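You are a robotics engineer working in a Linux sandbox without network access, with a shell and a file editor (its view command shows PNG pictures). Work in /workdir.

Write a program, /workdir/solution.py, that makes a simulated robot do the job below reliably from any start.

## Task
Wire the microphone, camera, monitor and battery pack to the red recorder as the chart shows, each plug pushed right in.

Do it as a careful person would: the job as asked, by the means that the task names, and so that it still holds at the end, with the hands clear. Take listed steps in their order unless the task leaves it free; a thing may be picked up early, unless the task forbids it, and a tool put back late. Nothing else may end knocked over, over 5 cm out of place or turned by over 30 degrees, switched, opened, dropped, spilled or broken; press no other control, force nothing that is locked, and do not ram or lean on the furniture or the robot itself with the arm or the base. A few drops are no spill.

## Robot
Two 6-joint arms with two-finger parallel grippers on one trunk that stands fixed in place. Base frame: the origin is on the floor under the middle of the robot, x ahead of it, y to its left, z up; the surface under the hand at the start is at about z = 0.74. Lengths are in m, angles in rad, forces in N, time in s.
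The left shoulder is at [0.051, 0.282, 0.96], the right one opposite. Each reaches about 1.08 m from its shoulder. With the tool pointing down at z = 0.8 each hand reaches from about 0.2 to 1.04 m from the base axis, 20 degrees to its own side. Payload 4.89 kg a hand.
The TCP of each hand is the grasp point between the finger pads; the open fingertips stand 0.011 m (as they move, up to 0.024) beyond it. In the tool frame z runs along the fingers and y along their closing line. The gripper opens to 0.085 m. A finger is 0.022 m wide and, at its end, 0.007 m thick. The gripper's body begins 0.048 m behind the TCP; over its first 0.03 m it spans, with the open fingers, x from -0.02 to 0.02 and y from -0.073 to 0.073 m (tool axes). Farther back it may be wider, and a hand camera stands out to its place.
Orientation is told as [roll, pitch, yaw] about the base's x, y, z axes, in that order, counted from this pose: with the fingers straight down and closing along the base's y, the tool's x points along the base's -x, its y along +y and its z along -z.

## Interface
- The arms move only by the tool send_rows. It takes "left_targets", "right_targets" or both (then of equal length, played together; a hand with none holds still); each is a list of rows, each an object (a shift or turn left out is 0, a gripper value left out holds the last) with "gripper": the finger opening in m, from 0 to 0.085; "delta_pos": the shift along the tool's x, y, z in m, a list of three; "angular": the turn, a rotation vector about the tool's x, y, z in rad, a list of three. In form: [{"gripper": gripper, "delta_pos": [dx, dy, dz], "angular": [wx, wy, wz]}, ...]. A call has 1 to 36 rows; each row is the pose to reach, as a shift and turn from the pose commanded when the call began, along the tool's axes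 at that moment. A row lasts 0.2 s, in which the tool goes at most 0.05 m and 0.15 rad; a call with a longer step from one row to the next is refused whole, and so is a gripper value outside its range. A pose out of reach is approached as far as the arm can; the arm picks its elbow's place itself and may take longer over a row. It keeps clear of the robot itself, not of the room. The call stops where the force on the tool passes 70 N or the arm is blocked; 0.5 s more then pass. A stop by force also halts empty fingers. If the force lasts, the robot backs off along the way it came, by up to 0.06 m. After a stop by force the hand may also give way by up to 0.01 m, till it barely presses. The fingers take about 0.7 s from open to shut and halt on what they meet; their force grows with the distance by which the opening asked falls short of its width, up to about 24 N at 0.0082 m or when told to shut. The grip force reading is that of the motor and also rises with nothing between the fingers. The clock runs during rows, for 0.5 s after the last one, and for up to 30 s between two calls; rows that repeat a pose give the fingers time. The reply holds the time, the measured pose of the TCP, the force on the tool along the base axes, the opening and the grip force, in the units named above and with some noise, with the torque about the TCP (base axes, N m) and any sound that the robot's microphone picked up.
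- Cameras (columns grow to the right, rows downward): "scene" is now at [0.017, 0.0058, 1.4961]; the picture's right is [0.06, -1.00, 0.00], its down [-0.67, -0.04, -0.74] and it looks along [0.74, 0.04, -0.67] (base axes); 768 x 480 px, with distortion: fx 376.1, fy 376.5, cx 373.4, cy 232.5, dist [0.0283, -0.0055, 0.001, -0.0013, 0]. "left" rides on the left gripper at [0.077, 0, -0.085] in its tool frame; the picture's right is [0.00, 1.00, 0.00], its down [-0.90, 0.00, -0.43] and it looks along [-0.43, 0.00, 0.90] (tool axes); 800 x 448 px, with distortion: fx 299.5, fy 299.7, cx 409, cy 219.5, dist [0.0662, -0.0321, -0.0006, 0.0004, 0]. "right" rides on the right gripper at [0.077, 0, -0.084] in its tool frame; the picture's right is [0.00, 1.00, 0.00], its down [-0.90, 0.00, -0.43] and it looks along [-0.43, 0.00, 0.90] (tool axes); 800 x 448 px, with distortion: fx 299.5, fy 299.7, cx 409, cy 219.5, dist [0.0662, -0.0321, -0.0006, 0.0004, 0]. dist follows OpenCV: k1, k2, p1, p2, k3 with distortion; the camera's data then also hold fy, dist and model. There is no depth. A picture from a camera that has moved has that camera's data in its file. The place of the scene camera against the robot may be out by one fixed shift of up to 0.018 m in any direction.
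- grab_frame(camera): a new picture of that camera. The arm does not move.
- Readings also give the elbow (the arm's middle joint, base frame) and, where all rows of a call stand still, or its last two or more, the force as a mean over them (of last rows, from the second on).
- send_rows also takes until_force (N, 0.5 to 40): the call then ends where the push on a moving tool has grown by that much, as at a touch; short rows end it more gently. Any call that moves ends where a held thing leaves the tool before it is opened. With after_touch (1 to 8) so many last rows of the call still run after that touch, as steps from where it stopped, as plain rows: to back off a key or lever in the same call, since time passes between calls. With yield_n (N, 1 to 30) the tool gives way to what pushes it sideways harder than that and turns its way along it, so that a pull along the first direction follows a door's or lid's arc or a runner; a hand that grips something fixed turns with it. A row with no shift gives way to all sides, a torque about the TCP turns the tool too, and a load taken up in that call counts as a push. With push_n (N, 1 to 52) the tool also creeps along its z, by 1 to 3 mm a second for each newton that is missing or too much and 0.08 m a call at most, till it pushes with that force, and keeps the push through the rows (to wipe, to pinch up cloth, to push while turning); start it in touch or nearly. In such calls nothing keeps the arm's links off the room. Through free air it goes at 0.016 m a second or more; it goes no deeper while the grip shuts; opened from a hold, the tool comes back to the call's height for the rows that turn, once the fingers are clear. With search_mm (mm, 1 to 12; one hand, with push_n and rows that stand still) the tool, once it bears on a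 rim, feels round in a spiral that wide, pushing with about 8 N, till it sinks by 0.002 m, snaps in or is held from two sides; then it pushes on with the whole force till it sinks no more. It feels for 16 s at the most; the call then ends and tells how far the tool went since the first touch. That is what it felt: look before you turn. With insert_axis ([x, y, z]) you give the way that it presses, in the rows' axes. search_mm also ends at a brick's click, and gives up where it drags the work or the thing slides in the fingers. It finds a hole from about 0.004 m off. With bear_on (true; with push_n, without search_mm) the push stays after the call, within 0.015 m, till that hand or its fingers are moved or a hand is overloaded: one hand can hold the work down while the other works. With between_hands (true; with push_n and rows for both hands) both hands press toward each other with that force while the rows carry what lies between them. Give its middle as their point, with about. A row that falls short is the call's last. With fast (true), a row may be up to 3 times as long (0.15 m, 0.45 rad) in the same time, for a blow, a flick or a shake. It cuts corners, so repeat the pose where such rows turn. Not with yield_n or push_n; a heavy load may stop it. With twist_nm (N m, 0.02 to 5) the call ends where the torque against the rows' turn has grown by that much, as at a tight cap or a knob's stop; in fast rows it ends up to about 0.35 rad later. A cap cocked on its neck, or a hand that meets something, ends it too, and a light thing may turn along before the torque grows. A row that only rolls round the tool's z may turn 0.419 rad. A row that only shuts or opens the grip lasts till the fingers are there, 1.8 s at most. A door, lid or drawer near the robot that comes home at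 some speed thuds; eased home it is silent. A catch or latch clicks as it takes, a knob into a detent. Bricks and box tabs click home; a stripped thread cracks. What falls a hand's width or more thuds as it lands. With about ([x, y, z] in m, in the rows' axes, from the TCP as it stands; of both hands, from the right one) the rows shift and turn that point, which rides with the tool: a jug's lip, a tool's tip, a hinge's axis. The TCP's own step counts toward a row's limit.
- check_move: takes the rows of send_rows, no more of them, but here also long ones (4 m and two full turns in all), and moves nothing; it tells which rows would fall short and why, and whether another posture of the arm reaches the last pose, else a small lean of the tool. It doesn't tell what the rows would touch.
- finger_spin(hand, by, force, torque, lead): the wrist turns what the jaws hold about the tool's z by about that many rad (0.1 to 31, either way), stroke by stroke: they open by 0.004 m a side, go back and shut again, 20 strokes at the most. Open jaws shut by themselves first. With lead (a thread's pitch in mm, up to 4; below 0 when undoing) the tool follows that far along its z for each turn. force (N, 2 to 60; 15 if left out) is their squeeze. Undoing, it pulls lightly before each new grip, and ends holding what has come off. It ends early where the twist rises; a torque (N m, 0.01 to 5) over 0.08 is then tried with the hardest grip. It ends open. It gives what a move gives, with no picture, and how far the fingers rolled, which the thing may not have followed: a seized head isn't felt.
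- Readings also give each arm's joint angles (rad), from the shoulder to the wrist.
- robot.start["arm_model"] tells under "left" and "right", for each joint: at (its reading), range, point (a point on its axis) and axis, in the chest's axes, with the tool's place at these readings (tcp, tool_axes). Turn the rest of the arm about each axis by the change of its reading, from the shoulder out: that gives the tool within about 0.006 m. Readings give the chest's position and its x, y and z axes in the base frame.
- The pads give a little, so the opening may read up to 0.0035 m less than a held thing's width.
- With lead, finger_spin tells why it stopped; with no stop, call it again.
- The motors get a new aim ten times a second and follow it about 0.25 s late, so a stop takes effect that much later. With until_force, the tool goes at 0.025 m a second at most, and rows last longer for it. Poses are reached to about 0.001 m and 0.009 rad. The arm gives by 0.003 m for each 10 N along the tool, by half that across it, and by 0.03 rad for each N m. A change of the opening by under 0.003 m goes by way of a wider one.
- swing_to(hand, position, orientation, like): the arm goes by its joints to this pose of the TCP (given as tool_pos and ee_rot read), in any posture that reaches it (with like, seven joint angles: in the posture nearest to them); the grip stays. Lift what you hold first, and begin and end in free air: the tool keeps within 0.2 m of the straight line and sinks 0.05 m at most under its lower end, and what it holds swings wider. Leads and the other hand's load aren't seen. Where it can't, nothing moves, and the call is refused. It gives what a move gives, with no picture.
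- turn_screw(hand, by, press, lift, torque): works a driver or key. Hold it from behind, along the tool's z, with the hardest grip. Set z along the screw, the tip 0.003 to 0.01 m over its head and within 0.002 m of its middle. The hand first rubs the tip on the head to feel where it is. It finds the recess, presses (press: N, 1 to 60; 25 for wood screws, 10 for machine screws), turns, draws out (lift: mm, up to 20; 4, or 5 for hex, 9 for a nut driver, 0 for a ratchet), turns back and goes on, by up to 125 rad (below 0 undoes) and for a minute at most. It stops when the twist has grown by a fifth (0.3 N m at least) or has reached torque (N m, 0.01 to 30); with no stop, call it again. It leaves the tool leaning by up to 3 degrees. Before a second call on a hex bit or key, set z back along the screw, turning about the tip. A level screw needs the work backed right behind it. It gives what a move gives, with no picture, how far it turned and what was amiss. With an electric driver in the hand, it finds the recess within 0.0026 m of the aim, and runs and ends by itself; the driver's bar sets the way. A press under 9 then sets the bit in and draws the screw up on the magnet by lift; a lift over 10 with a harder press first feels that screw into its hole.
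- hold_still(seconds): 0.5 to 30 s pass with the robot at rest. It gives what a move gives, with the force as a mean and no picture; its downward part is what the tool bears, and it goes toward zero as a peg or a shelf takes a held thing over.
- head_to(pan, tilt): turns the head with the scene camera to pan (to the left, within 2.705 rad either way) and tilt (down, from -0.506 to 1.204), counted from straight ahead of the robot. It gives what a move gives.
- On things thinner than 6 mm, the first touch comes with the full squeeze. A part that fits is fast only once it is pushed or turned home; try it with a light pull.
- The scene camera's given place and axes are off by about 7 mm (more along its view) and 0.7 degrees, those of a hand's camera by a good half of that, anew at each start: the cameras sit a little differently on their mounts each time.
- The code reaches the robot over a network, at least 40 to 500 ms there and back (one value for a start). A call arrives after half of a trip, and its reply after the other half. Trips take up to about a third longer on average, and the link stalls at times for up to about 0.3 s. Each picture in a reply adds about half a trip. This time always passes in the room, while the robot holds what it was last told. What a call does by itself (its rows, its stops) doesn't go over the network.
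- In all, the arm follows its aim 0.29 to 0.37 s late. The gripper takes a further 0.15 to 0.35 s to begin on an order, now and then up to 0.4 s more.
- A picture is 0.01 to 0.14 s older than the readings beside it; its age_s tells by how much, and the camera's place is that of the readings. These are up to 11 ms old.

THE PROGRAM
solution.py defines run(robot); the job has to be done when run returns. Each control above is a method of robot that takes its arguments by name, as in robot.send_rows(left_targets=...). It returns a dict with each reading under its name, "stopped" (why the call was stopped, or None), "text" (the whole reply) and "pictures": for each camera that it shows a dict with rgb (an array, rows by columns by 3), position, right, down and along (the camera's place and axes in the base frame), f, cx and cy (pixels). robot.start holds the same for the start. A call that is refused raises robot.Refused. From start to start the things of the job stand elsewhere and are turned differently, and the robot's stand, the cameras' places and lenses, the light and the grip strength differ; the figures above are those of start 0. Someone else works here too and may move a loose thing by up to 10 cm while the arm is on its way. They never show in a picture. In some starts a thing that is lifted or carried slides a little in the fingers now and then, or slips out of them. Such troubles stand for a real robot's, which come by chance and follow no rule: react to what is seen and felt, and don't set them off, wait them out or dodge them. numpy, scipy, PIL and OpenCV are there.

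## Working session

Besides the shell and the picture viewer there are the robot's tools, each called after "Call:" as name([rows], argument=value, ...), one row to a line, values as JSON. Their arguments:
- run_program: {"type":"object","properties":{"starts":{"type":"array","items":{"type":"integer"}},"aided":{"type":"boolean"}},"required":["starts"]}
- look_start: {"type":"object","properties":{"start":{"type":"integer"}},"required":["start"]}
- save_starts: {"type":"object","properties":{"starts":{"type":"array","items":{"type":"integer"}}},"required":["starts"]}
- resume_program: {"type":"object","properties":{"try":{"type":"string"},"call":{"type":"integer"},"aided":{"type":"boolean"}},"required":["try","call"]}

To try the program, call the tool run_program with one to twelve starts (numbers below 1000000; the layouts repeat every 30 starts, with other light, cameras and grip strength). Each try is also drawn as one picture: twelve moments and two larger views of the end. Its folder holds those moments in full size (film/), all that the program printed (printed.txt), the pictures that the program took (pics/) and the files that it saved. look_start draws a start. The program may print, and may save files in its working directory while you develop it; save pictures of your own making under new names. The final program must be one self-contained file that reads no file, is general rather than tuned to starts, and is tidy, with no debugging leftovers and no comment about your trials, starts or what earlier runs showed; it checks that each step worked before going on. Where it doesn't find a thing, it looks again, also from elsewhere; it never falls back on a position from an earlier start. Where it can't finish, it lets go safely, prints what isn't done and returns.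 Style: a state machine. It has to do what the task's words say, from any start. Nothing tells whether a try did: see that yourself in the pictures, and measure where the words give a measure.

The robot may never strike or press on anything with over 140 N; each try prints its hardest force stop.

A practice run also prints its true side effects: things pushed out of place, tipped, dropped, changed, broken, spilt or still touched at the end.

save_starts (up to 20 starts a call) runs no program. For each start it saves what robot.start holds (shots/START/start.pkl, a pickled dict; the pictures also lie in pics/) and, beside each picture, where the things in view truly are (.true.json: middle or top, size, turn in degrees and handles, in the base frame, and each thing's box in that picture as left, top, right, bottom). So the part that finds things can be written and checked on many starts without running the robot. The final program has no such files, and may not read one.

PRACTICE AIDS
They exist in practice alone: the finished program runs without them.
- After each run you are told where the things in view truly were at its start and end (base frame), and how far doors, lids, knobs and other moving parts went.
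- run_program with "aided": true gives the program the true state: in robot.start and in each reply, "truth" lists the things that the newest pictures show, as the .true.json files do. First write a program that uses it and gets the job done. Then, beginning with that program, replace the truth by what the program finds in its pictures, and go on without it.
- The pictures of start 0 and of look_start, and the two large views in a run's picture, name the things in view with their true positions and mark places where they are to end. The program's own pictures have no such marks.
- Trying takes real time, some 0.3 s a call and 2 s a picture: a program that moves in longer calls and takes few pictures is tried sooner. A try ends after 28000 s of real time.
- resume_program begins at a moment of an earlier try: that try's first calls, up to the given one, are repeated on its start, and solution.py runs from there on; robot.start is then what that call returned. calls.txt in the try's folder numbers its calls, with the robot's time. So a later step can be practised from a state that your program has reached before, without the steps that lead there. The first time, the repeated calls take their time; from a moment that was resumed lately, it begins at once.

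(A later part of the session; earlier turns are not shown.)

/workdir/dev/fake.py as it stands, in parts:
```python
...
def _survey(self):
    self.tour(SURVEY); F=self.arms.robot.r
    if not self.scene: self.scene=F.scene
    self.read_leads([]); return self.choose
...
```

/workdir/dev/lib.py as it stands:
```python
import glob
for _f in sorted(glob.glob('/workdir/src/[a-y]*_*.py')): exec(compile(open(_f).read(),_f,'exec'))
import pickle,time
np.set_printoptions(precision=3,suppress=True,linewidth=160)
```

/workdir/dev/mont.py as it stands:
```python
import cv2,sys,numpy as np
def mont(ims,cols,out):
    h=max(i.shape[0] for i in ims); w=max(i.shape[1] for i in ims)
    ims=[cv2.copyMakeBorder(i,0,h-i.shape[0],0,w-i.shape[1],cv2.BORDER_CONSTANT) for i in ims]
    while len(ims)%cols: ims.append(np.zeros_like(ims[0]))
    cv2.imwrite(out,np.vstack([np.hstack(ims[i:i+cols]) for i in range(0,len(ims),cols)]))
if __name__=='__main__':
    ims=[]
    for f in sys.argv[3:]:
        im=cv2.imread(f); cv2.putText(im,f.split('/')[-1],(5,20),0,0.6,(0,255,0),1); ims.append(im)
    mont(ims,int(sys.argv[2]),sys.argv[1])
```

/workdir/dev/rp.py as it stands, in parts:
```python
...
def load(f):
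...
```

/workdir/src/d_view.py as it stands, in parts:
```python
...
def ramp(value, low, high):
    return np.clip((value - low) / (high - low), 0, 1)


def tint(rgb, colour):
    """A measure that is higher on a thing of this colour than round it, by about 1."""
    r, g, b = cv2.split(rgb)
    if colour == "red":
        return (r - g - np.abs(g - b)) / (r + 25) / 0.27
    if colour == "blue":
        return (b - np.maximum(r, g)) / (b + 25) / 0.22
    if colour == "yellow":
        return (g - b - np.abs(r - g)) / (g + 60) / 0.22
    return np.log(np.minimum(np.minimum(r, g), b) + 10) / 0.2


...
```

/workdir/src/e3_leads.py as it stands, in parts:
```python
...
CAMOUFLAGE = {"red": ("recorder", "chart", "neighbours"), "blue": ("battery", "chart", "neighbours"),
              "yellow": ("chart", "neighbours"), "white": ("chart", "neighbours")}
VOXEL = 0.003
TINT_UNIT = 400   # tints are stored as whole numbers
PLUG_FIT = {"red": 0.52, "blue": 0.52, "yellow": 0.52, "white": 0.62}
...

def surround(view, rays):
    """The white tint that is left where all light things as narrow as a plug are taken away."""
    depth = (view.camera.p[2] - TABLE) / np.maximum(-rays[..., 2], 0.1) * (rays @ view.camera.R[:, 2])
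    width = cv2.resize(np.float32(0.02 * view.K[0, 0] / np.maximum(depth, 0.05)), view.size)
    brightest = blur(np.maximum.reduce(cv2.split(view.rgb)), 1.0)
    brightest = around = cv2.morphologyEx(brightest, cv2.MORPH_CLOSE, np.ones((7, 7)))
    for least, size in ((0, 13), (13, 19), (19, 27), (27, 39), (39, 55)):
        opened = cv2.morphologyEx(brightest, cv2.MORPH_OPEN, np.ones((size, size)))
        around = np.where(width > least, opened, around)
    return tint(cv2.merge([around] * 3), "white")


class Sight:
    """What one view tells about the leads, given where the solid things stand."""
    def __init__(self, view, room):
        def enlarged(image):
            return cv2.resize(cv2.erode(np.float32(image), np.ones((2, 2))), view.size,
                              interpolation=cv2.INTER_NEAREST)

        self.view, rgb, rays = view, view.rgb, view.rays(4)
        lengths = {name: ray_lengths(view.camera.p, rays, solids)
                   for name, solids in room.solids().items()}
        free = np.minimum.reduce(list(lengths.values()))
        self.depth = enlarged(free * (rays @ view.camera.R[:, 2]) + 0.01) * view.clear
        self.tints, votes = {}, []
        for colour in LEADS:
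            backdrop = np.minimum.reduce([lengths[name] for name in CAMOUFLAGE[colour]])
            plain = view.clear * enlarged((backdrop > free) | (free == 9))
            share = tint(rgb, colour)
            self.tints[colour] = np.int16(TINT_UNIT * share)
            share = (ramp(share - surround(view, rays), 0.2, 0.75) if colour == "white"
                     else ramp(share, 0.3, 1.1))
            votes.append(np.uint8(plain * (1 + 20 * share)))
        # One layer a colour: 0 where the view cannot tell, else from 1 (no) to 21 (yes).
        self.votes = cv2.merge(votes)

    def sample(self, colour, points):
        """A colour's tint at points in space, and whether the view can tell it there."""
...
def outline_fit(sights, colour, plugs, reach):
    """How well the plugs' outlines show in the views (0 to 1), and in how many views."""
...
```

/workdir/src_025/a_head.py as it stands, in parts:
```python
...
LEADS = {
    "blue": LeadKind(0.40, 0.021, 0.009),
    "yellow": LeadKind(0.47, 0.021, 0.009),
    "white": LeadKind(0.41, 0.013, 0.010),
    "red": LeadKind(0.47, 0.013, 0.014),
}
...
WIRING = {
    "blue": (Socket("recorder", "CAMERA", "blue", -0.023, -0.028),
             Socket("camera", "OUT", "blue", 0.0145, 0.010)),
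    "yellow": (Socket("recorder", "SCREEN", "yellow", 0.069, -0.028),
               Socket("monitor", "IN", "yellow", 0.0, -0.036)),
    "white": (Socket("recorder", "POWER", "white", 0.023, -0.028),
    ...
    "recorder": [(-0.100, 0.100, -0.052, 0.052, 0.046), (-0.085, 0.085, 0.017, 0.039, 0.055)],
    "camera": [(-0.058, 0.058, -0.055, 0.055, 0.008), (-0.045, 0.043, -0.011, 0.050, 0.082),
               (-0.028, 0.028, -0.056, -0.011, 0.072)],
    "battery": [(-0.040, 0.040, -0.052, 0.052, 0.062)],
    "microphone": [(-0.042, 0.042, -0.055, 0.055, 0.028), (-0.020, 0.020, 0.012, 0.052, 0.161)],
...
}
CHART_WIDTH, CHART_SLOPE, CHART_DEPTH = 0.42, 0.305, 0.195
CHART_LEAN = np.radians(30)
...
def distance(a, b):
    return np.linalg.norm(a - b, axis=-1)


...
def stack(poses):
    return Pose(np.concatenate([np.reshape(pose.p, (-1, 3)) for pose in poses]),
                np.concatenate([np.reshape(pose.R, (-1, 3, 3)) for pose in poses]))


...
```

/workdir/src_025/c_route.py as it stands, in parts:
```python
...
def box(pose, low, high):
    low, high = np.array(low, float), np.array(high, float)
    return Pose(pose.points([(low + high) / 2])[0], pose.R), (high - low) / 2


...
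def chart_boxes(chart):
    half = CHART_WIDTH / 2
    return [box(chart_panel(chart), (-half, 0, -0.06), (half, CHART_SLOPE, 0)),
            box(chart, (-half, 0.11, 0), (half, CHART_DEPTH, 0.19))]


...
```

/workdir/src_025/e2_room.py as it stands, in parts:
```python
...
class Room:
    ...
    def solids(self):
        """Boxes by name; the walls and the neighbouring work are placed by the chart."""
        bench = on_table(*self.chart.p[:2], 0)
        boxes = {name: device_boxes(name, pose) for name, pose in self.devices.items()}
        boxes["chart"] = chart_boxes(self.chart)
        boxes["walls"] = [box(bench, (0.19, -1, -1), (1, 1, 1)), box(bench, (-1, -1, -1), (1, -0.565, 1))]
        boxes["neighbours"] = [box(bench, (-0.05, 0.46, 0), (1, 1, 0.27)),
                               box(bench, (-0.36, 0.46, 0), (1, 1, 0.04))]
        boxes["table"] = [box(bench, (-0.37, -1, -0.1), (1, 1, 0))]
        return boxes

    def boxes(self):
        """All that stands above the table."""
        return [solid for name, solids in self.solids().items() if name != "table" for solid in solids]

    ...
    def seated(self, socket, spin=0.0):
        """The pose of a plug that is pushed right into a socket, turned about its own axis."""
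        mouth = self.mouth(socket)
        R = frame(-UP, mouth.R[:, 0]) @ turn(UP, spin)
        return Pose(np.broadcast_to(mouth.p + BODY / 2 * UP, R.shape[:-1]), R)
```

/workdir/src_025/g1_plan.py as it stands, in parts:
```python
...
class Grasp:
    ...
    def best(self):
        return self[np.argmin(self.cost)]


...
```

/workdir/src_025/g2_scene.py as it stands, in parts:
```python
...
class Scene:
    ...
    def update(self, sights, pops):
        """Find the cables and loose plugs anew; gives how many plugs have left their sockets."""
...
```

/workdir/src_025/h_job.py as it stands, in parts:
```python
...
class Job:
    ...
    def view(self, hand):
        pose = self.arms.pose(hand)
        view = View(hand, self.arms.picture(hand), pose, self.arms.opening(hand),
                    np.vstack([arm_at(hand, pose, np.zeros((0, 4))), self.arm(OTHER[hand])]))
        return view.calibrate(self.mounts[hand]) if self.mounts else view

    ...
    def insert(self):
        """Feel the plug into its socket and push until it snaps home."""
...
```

View /workdir/view/a.png

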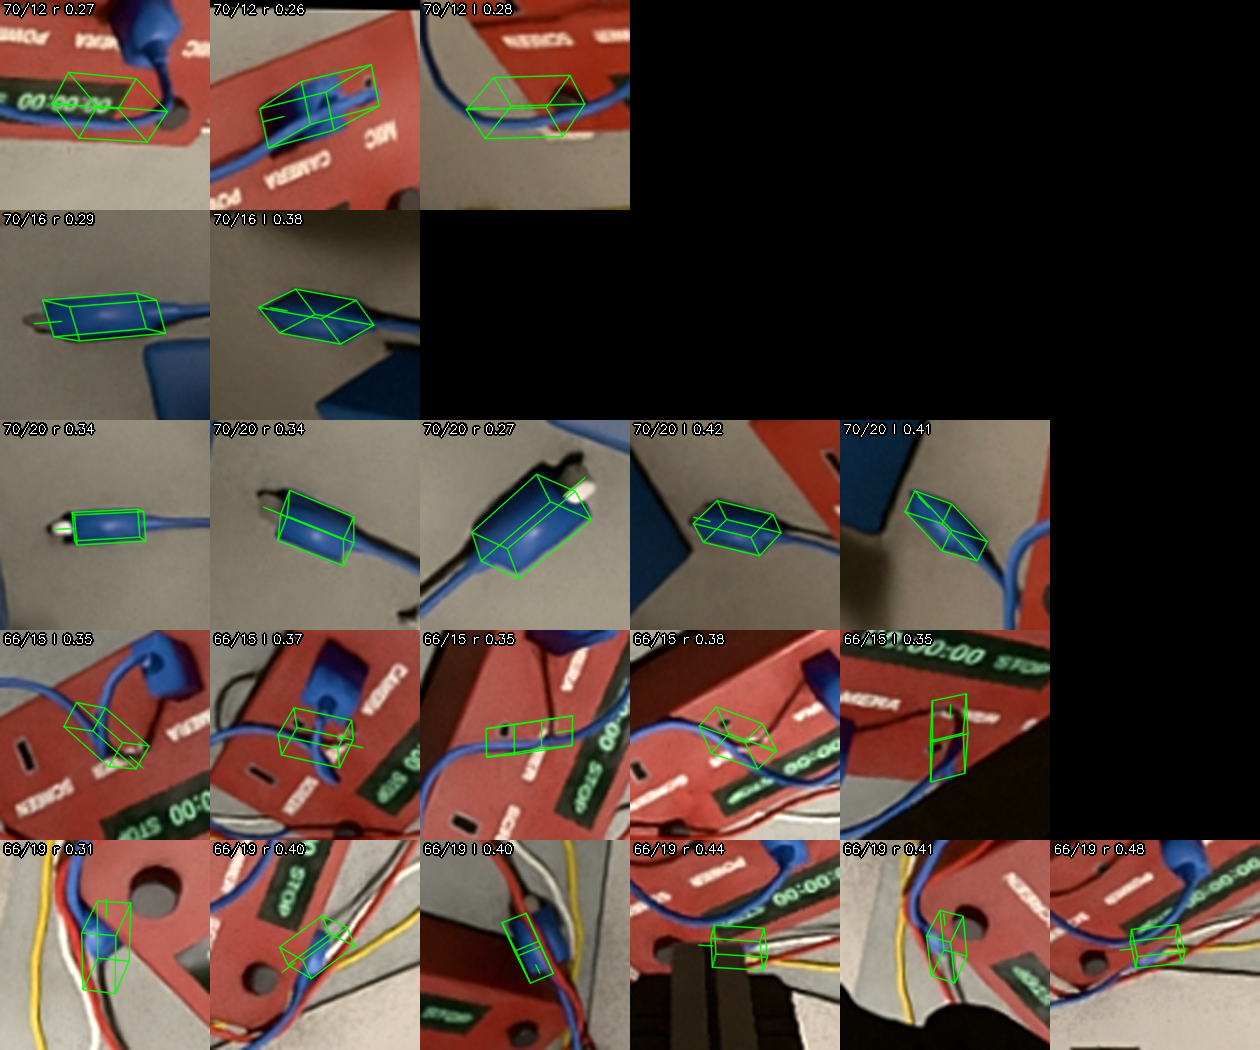

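```bash
cd /workdir; python3 - <<'E'
def sub(f,a,b,n=1):
    s=open(f).read(); assert s.count(a)>=1,(f,a); open(f,'w').write(s.replace(a,b) if n==0 else s.replace(a,b,n))
f='src/e3_leads.py'
sub(f,'''            share = tint(rgb, colour)
            self.tints[colour] = np.int16(TINT_UNIT * share)
            share = (ramp(share - surround(view, rays), 0.2, 0.75) if colour == "white"
                     else ramp(share, 0.3, 1.1))
            votes.append(np.uint8(plain * (1 + 20 * share)))
''','''            share = tint(rgb, colour)
            if colour == "white":
                share = 1.5 * (share - surround(rgb, view, rays))
            self.tints[colour] = np.uint8(np.clip(TINT_UNIT * share, 0, 255))
            votes.append(np.uint8(plain * (1 + 20 * ramp(share, 0.3, 1.1))))
''')
sub(f,'TINT_UNIT = 400 ','TINT_UNIT = 80 ')
sub(f,'def surround(view, rays):','def surround(rgb, view, rays):')
sub(f,'cv2.split(view.rgb)','cv2.split(rgb)')
sub(f,'"white": ("chart", "neighbours")}','"white": ("plate", "chart", "neighbours")}')
f='src/e2_room.py'
sub(f,'''        boxes["chart"] = chart_boxes(self.chart)
''','''        boxes["plate"] = [box(self.devices["camera"], *CAMERA_PLATE)]
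        boxes["chart"] = chart_boxes(self.chart)
''')
f='src/a_head.py'
sub(f,'''    "camera": [(-0.058, 0.058, -0.055, 0.055, 0.008), (-0.045, 0.043, -0.011, 0.050, 0.082),
               (-0.028, 0.028, -0.056, -0.011, 0.072)],
''','''    "camera": [(-0.045, 0.043, -0.011, 0.050, 0.082), (-0.028, 0.028, -0.056, -0.011, 0.072)],
''')
sub(f,'CHART_WIDTH,','CAMERA_PLATE = (-0.059, -0.056, 0), (0.059, 0.056, 0.009)   # white, under the camera\nCHART_WIDTH,')
E
cat > dev/bench.py <<'E'
# detection benchmark: python3 dev/bench.py PART NAME
exec(open('dev/lib.py').read()); exec(open('dev/rp.py').read())
cv2.setNumThreads(1)
F=sorted(glob.glob('runs/025_*/*_look.pkl')+glob.glob('runs/025_*/*_survey.pkl'))+sorted(glob.glob('runs/020_*/*_look.pkl'))[::4]
if len(sys.argv)>3: F=sorted(f for g in sys.argv[3:] for f in glob.glob(g))
out=[]; _sp=settle_plug
def settle_plug(S,c,place):
    p=_sp(S,c,place); (f,),(n,)=outline_fit(S,c,stack([p]),0.0018); C.append((c,f,n,p.p,p.R)); return p
for f in F[int(sys.argv[1])::2]:
    try: b,a,V=load(f); sc=a['scene']; sc.room
    except Exception as e: print(f,e); continue
    if not sc or len(V)<6: continue
    if 'look' in f: V=V[:6]
    C=[]; t=time.process_time(); S=[Sight(v,sc.room) for v in V]; sc.update(S,0)
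    T={c:np.array(list({tuple(x['centre']) for v in V for x in v.truth if x['name']==c+' plug'})).reshape(-1,3) for c in LEADS}
    T={c:[t for t in T[c] if not any(distance(t,sc.room.seated(s).p)<0.012 for s in WIRING[c])] for c in T}
    out.append(dict(f=f,C=C,T=T,found={c:[(p.p,p.R) for p in sc.loose[c]] for c in LEADS},cables=sc.cables,t=time.process_time()-t,ends={c:[sc.room.seated(s).p for s in WIRING[c] if s in sc.plugged] for c in LEADS}))
pickle.dump(out,open(f'data/bench_{sys.argv[2]}{sys.argv[1]}.pkl','wb'))
E
cat > dev/bres.py <<'E'
import pickle,sys,numpy as np
np.set_printoptions(precision=3,suppress=True,linewidth=160)
O=sum((pickle.load(open(f'data/bench_{sys.argv[1]}{i}.pkl','rb')) for i in (0,1)),[]); O.sort(key=lambda o:o['f'])
print(len(O),'looks, mean cpu',np.mean([o['t'] for o in O]).round(1))
d=lambda a,b:np.linalg.norm(np.array(a)-b,axis=-1)
for c in ('blue','yellow','white','red'):
    tf,ff,err=[],[],[]
    for o in O:
        T=[]
        for t in o['T'][c]:
            if not T or d(T,t).min()>0.012: T.append(t)
        C=[x for x in o['C'] if x[0]==c]; name=o['f'][6:].replace('_start','/').replace('.pkl','')
        for t in T:
            near=[x for x in C if d(x[3],t)<0.006]; best=max(near,key=lambda x:x[1],default=None); e=min((d(p,t) for p,R in o['found'][c]),default=1)
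            if best: tf.append(best[1])
            if e>0.005: print('  MISS' if e>0.013 else '  OFF',c,name,t,f'e {1000*e:.0f}',best and f'fit {best[1]:.2f} n {best[2]:.1f}')
            else: err.append(e)
        for x in C:
            if T and d(T,x[3]).min()>0.025: ff.append(x[1])
        for p,R in o['found'][c]:
            if not T or d(T,p).min()>0.013: print('  FALSE',c,name,p,[f'{x[1]:.2f} n {x[2]:.1f}' for x in C if d(x[3],p)<1e-6])
            elif abs(R[2,2])>0.12 and p[2]<0.7525 and c=='white': print('  tilt',c,name,p,R[2,2].round(2))
    print(c,len(err),'true fits',np.percentile(tf,[0,2,10,50]),'false',len(ff),np.percentile(ff or [0],[50,90,98,100]),'err',1000*np.percentile(err,[50,90,100]))
E
export OMP_NUM_THREADS=1; time (python3 dev/bench.py 0 a & python3 dev/bench.py 1 a; wait); python3 dev/bres.py a
```

```text
97 looks, mean cpu 11.0
  MISS blue 25/66/019_look [ 0.887 -0.182  0.76 ] e 1000 fit 0.52 n 1.3
  MISS blue 25/66/023_look [ 0.886 -0.184  0.76 ] e 1000 fit 0.46 n 1.2
  MISS blue 25/66/027_look [ 0.887 -0.184  0.76 ] e 1000 None
  MISS blue 25/66/032_look [ 0.886 -0.184  0.76 ] e 1000 fit 0.47 n 1.1
blue 73 true fits [0.458 0.494 0.605 0.681] false 148 [0.31  0.368 0.407 0.42 ] err [1.394 2.056 2.968]
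  MISS yellow 20/3/054_look [ 0.694 -0.465  0.763] e 1000 fit 0.49 n 1.3
  MISS yellow 25/68/027_look [0.833 0.16  0.749] e 401 fit 0.54 n 1.9
  MISS yellow 25/68/032_look [0.832 0.161 0.746] e 409 fit 0.56 n 1.3
  MISS yellow 25/68/036_look [0.833 0.157 0.746] e 410 fit 0.58 n 1.4
yellow 147 true fits [0.489 0.558 0.611 0.677] false 177 [0.273 0.362 0.415 0.435] err [1.34  2.087 2.881]
  tilt white 20/1/017_look [ 0.847 -0.272  0.75 ] -0.18
  OFF white 20/22/002_look [ 0.898 -0.259  0.746] e 6 fit 0.72 n 4.9
  MISS white 20/22/002_look [0.898 0.197 0.746] e 456 fit 0.42 n 3.9
  tilt white 20/22/002_look [ 0.898 -0.259  0.752] 0.24
  MISS white 20/22/017_look [0.898 0.197 0.746] e 457 fit 0.39 n 4.0
  MISS white 20/22/029_look [0.898 0.197 0.746] e 455 fit 0.39 n 3.8
  MISS white 20/22/041_look [0.898 0.197 0.746] e 456 fit 0.42 n 3.8
  MISS white 20/22/054_look [0.898 0.197 0.746] e 456 fit 0.42 n 3.7
  MISS white 20/22/067_look [0.898 0.197 0.747] e 445 fit 0.43 n 3.8
  MISS white 20/3/024_look [ 0.857 -0.385  0.746] e 1000 fit 0.56 n 5.0
  MISS white 20/3/040_look [ 0.858 -0.389  0.746] e 1000 fit 0.53 n 4.8
  tilt white 20/5/009_look [ 0.856 -0.231  0.75 ] -0.17
  MISS white 20/5/023_look [0.854 0.224 0.746] e 455 fit 0.61 n 2.8
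  MISS white 25/63/001_survey [ 0.855 -0.333  0.746] e 13 fit 0.60 n 3.0
  FALSE white 25/63/001_survey [ 0.854 -0.325  0.757] ['0.63 n 2.8']
  MISS white 25/63/006_look [0.855 0.123 0.746] e 455 fit 0.54 n 3.8
  MISS white 25/63/020_look [ 0.855 -0.333  0.746] e 455 fit 0.58 n 4.0
  MISS white 25/66/001_survey [ 0.86  -0.302  0.746] e 455 fit 0.60 n 6.3
  MISS white 25/66/005_survey [ 0.86  -0.302  0.746] e 457 fit 0.56 n 6.0
  MISS white 25/66/010_survey [ 0.857 -0.302  0.746] e 456 fit 0.40 n 5.4
  MISS white 25/66/019_look [ 0.866 -0.309  0.746] e 444 fit 0.59 n 1.5
  MISS white 25/66/023_look [ 0.866 -0.309  0.746] e 444 fit 0.57 n 1.5
  tilt white 25/66/023_look [0.844 0.135 0.751] 0.22
  MISS white 25/66/027_look [ 0.866 -0.309  0.746] e 444 fit 0.58 n 1.5
  MISS white 25/66/032_look [ 0.867 -0.309  0.746] e 443 fit 0.56 n 1.7
  OFF white 25/67/001_survey [0.955 0.123 0.746] e 5 fit 0.70 n 5.5
  tilt white 25/67/006_look [ 0.956 -0.332  0.751] 0.27
  MISS white 25/67/010_look [0.955 0.123 0.746] e 455 fit 0.57 n 2.8
  tilt white 25/67/010_look [ 0.956 -0.332  0.75 ] 0.23
  MISS white 25/67/015_look [0.955 0.123 0.746] e 456 fit 0.60 n 3.1
  MISS white 25/67/019_look [0.955 0.123 0.746] e 454 fit 0.60 n 3.3
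  MISS white 25/67/023_look [0.955 0.123 0.746] e 455 fit 0.59 n 3.4
  MISS white 25/67/027_look [0.955 0.123 0.746] e 454 fit 0.58 n 3.4
  MISS white 25/67/031_look [0.955 0.123 0.746] e 454 fit 0.58 n 3.3
  MISS white 25/67/035_look [0.955 0.123 0.746] e 457 fit 0.58 n 3.2
  MISS white 25/68/001_survey [0.939 0.121 0.746] e 447 fit 0.63 n 7.0
  FALSE white 25/68/001_survey [ 0.915 -0.325  0.757] ['0.69 n 5.4']
  MISS white 25/68/005_survey [0.939 0.121 0.746] e 447 fit 0.64 n 7.0
  FALSE white 25/68/005_survey [ 0.912 -0.325  0.764] ['0.65 n 4.4']
  MISS white 25/68/010_look [ 0.917 -0.333  0.746] e 1000 fit 0.58 n 3.9
  MISS white 25/68/010_look [0.939 0.121 0.746] e 1000 fit 0.55 n 4.9
  MISS white 25/68/014_look [ 0.917 -0.333  0.746] e 1000 fit 0.59 n 3.9
  MISS white 25/68/014_look [0.939 0.121 0.746] e 1000 fit 0.58 n 5.0
  MISS white 25/68/019_look [0.939 0.121 0.746] e 455 fit 0.55 n 5.0
  MISS white 25/68/023_look [0.939 0.121 0.746] e 1000 fit 0.60 n 5.0
  MISS white 25/68/023_look [ 0.917 -0.334  0.746] e 1000 fit 0.61 n 3.9
  MISS white 25/68/027_look [0.939 0.121 0.746] e 1000 fit 0.59 n 4.9
  MISS white 25/68/027_look [ 0.917 -0.334  0.746] e 1000 fit 0.61 n 3.9
  MISS white 25/68/032_look [0.92  0.064 0.746] e 1000 fit 0.50 n 5.0
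  MISS white 25/68/036_look [0.92  0.073 0.746] e 1000 fit 0.60 n 4.9
  MISS white 25/69/038_look [ 0.855 -0.232  0.746] e 455 fit 0.60 n 3.7
  tilt white 25/70/020_look [ 0.799 -0.143  0.748] 0.13
  MISS white 25/77/010_survey [ 0.823 -0.267  0.746] e 451 fit 0.44 n 5.7
  MISS white 25/77/011_look [ 0.823 -0.267  0.746] e 1000 fit 0.60 n 4.0
  MISS white 25/77/011_look [0.905 0.177 0.746] e 1000 fit 0.56 n 4.5
  MISS white 25/77/016_look [0.905 0.177 0.746] e 1000 fit 0.58 n 4.4
  MISS white 25/77/016_look [ 0.824 -0.267  0.746] e 1000 fit 0.60 n 4.0
  MISS white 25/77/021_look [0.905 0.177 0.746] e 1000 fit 0.60 n 3.7
  MISS white 25/77/021_look [ 0.824 -0.267  0.746] e 1000 fit 0.60 n 4.0
  MISS white 25/77/025_look [0.904 0.178 0.746] e 452 fit 0.52 n 4.7
  tilt white 25/89/013_survey [ 0.779 -0.161  0.748] -0.13
  MISS white 25/89/032_look [0.802 0.185 0.754] e 287 fit 0.54 n 4.3
  MISS white 25/89/037_look [0.743 0.168 0.758] e 266 fit 0.58 n 2.7
white 106 true fits [0.385 0.418 0.557 0.651] false 902 [0.318 0.442 0.575 0.672] err [1.566 3.789 4.993]
  OFF red 20/3/024_look [0.961 0.234 0.746] e 5 fit 0.55 n 2.5
  OFF red 20/3/040_look [0.961 0.234 0.746] e 8 None
  OFF red 25/63/006_look [0.961 0.234 0.746] e 6 fit 0.60 n 2.7
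  OFF red 25/63/015_look [0.961 0.234 0.746] e 6 fit 0.61 n 2.7
  OFF red 25/63/020_look [0.961 0.234 0.746] e 5 fit 0.61 n 2.7
  OFF red 25/63/025_look [0.961 0.234 0.746] e 6 fit 0.59 n 2.4
  OFF red 25/63/030_look [0.961 0.234 0.746] e 6 fit 0.59 n 2.6
  OFF red 25/63/035_look [0.961 0.234 0.746] e 5 fit 0.61 n 2.7
  OFF red 25/63/040_look [0.961 0.233 0.746] e 7 None
  OFF red 25/63/045_look [0.961 0.231 0.746] e 5 fit 0.60 n 2.5
  MISS red 25/66/019_look [ 0.917 -0.353  0.75 ] e 417 fit 0.44 n 2.3
  MISS red 25/66/023_look [ 0.917 -0.353  0.75 ] e 418 fit 0.51 n 3.1
  MISS red 25/66/027_look [ 0.917 -0.353  0.75 ] e 418 fit 0.48 n 2.8
  MISS red 25/66/032_look [ 0.919 -0.355  0.751] e 420 None
  OFF red 25/69/038_look [0.86  0.13  0.751] e 5 fit 0.67 n 3.9
  MISS red 25/77/010_survey [ 0.931 -0.177  0.77 ] e 311 None
  MISS red 25/77/011_look [ 0.931 -0.177  0.77 ] e 311 None
  MISS red 25/77/016_look [ 0.931 -0.177  0.77 ] e 311 None
  MISS red 25/77/021_look [ 0.931 -0.177  0.77 ] e 311 None
  MISS red 25/77/025_look [ 0.931 -0.177  0.77 ] e 310 None
red 166 true fits [0.442 0.545 0.605 0.675] false 291 [0.337 0.39  0.428 0.496] err [2.45  3.495 4.862]
real	9m36.203s
user	18m19.891s
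sys	0m5.256s
```

```bash
cd /workdir; cat > dev/wt.py <<'E'
exec(open('dev/lib.py').read()); exec(open('dev/rp.py').read())
cv2.setNumThreads(1)
O=sum((pickle.load(open(f'data/bench_a{i}.pkl','rb')) for i in (0,1)),[]); O.sort(key=lambda o:o['f'])
O=[o for o in O if len(o['T']['white']) and 'look' in o['f']][::2]
def variants(s):
    rgb=s.view.rgb; t=tint(rgb,'white'); u=np.uint8(np.clip(9*t,0,255)); med=np.float32(cv2.medianBlur(u,41))/9; med2=np.float32(cv2.medianBlur(u,71))/9
    return dict(v0=t,v1=2*t,v3=2*np.maximum(t-med2,0),v4=2*np.maximum(t-med2,-0.3),v5=3*np.maximum(t-med2,-0.3))
res={}
for o in O[int(sys.argv[1])::2]:
    b,a,V=load(o['f']); sc=a['scene']; S=[Sight(v,sc.room) for v in V[:6]]; W=[variants(s) for s in S]; T=[]
    for t in o['T']['white']:
        if not T or distance(np.array(T),t).min()>0.012: T.append(t)
    Fs=sorted([x for x in o['C'] if x[0]=='white' and distance(np.array(T),x[3]).min()>0.03],key=lambda x:-x[1])[:2]
    for k in W[0]:
        for s,w in zip(S,W): s.tints['white']=np.float32(w[k]*TINT_UNIT)
        for true,place in [(1,t+[0,0,0.004]) for t in T]+[(0,x[3]) for x in Fs]:
            near=[s for s in S if s.sample('white',place[None])[1][0]]
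            if not near: continue
            p=settle_plug(near,'white',place); (f,),(n,)=outline_fit(near,'white',stack([p]),0.0018)
            res.setdefault(k,[]).append((true,f,n,distance(np.array(T),p.p).min(),p.R[2,2],*p.p,o['f']))
pickle.dump(res,open(f'data/wt{sys.argv[1]}.pkl','wb'))
E
cat > dev/wt2.py <<'E'
import pickle,numpy as np
np.set_printoptions(precision=2,suppress=True,linewidth=160)
R=[pickle.load(open(f'data/wt{i}.pkl','rb')) for i in (0,1)]
for k in R[0]:
    L=R[0][k]+R[1][k]; A=np.array([x[:-1] for x in L]); t=A[A[:,0]==1]; f=A[(A[:,0]==0)&(A[:,3]>0.03)]
    print(k,len(t),'true',np.percentile(t[:,1],[0,5,20,50]),'false',np.percentile(f[:,1],[50,80,95,100]),'err',1000*np.percentile(t[:,3],[50,90,100]),'tilted',(abs(t[:,4])>0.12).sum())
for x in sorted([x for x in L if x[0]==0 and x[3]>0.03],key=lambda x:-x[1])[:10]: print(np.array(x[1:-1]),x[-1])
E
export OMP_NUM_THREADS=1; time (python3 dev/wt.py 0 & python3 dev/wt.py 1; wait); python3 dev/wt2.py
```

```text
v0 60 true [0.43 0.51 0.59 0.69] false [0.56 0.6  0.64 0.65] err [1.29 1.87 3.31] tilted 2
v1 60 true [0.55 0.58 0.66 0.76] false [0.61 0.68 0.73 0.77] err [1.42 1.97 4.24] tilted 2
v3 60 true [0.47 0.56 0.63 0.7 ] false [0.48 0.56 0.64 0.66] err [1.55 3.41 5.91] tilted 2
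v4 60 true [0.52 0.59 0.67 0.72] false [0.49 0.58 0.65 0.69] err [1.5  3.45 6.15] tilted 3
v5 60 true [0.58 0.61 0.7  0.75] false [0.52 0.6  0.66 0.7 ] err [1.63 3.64 5.91] tilted 4
[ 0.7   3.    0.2  -0.91  0.74  0.13  0.82] runs/025_start68/036_look.pkl
[0.68 1.95 0.18 0.74 0.64 0.23 0.82] runs/025_start89/032_look.pkl
[ 0.67  1.    0.13 -0.    0.83  0.26  0.82] runs/025_start77/016_look.pkl
[0.66 1.43 0.14 0.54 0.86 0.34 0.82] runs/025_start69/029_look.pkl
[0.66 1.58 0.16 0.65 0.84 0.33 0.81] runs/020_start22/067_look.pkl
[ 0.65  1.69  0.2  -0.75  0.74  0.18  0.86] runs/025_start77/025_look.pkl
[0.65 2.16 0.19 0.83 0.64 0.23 0.82] runs/025_start89/023_look.pkl
[0.64 2.04 0.19 0.86 0.65 0.23 0.82] runs/025_start89/023_look.pkl
[0.64 1.96 0.22 0.78 0.64 0.18 0.83] runs/025_start66/019_look.pkl
[0.64 2.06 0.25 0.92 0.72 0.13 0.87] runs/025_start68/019_look.pkl
real	1m26.506s
user	2m39.062s
sys	0m1.651s
```

```bash
cd /workdir; cat > dev/wc.py <<'E'
import pickle,numpy as np
from scipy.spatial import cKDTree
from scipy.sparse.csgraph import connected_components
np.set_printoptions(precision=3,suppress=True,linewidth=160)
O=sum((pickle.load(open(f'data/bench_a{i}.pkl','rb')) for i in (0,1)),[]); O.sort(key=lambda o:o['f'])
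d=lambda a,b:np.linalg.norm(np.array(a)-b,axis=-1)
for c in ('white','red','yellow','blue'):
  for link in (0.007,0.012):
    te,fe=[],[]
    for o in O:
        P=o['cables'][c]; T=o['T'][c]
        if not len(P) or not len(T): continue
        tr=cKDTree(P); n,lab=connected_components(tr.sparse_distance_matrix(tr,link)); ext=np.array([np.linalg.norm(np.ptp(P[lab==k],axis=0)) for k in range(n)])
        E=lambda p:ext[lab[tr.query_ball_point(p,0.012)]].max(initial=0)
        te+=[E(t) for t in T]; fe+=[E(x[3]) for x in o['C'] if x[0]==c and d(T,x[3]).min()>0.03 and x[1]>0.45]
    print(c,link,'true',np.percentile(te,[0,2,5,10,25,50]),'false',len(fe),np.percentile(fe or [0],[50,80,90,100]))
import cv2,sys
ims=[]
for o in [o for o in O if 'look' in o['f']][3::7][:12]:
    im=np.zeros((210,420,3),np.uint8); im2=np.zeros((110,420,3),np.uint8)
    for c,B in dict(red=(0,0,255),blue=(255,80,0),yellow=(0,255,255),white=(255,255,255)).items():
        for x,y,z in o['cables'][c]:
            u=int((0.45-y)*420); 
            if 0<=u<420: im[np.clip(int((1.08-x)*420),0,209),u]=B; im2[np.clip(105-int((z-0.74)*420),0,109),u]=B
    im=np.vstack([im,im2]); cv2.putText(im,o['f'][5:],(3,12),0,0.4,(0,255,0)); im[-1]=im[:,-1]=90; ims.append(im)
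sys.path.insert(0,'dev'); from mont import mont; mont(ims,3,'view/a.png')
E
python3 dev/wc.py
```

```text
white 0.007 true [0.    0.    0.008 0.046 0.071 0.199] false 86 [0.017 0.035 0.039 0.077]
white 0.012 true [0.    0.    0.008 0.051 0.095 0.243] false 86 [0.023 0.037 0.048 0.082]
red 0.007 true [0.    0.033 0.07  0.098 0.157 0.278] false 0 [0. 0. 0. 0.]
red 0.012 true [0.    0.033 0.074 0.102 0.199 0.364] false 0 [0. 0. 0. 0.]
yellow 0.007 true [0.    0.062 0.076 0.09  0.198 0.336] false 0 [0. 0. 0. 0.]
yellow 0.012 true [0.    0.062 0.08  0.102 0.201 0.362] false 0 [0. 0. 0. 0.]
blue 0.007 true [0.    0.031 0.042 0.05  0.092 0.201] false 0 [0. 0. 0. 0.]
blue 0.012 true [0.    0.042 0.043 0.05  0.092 0.21 ] false 0 [0. 0. 0. 0.]
```

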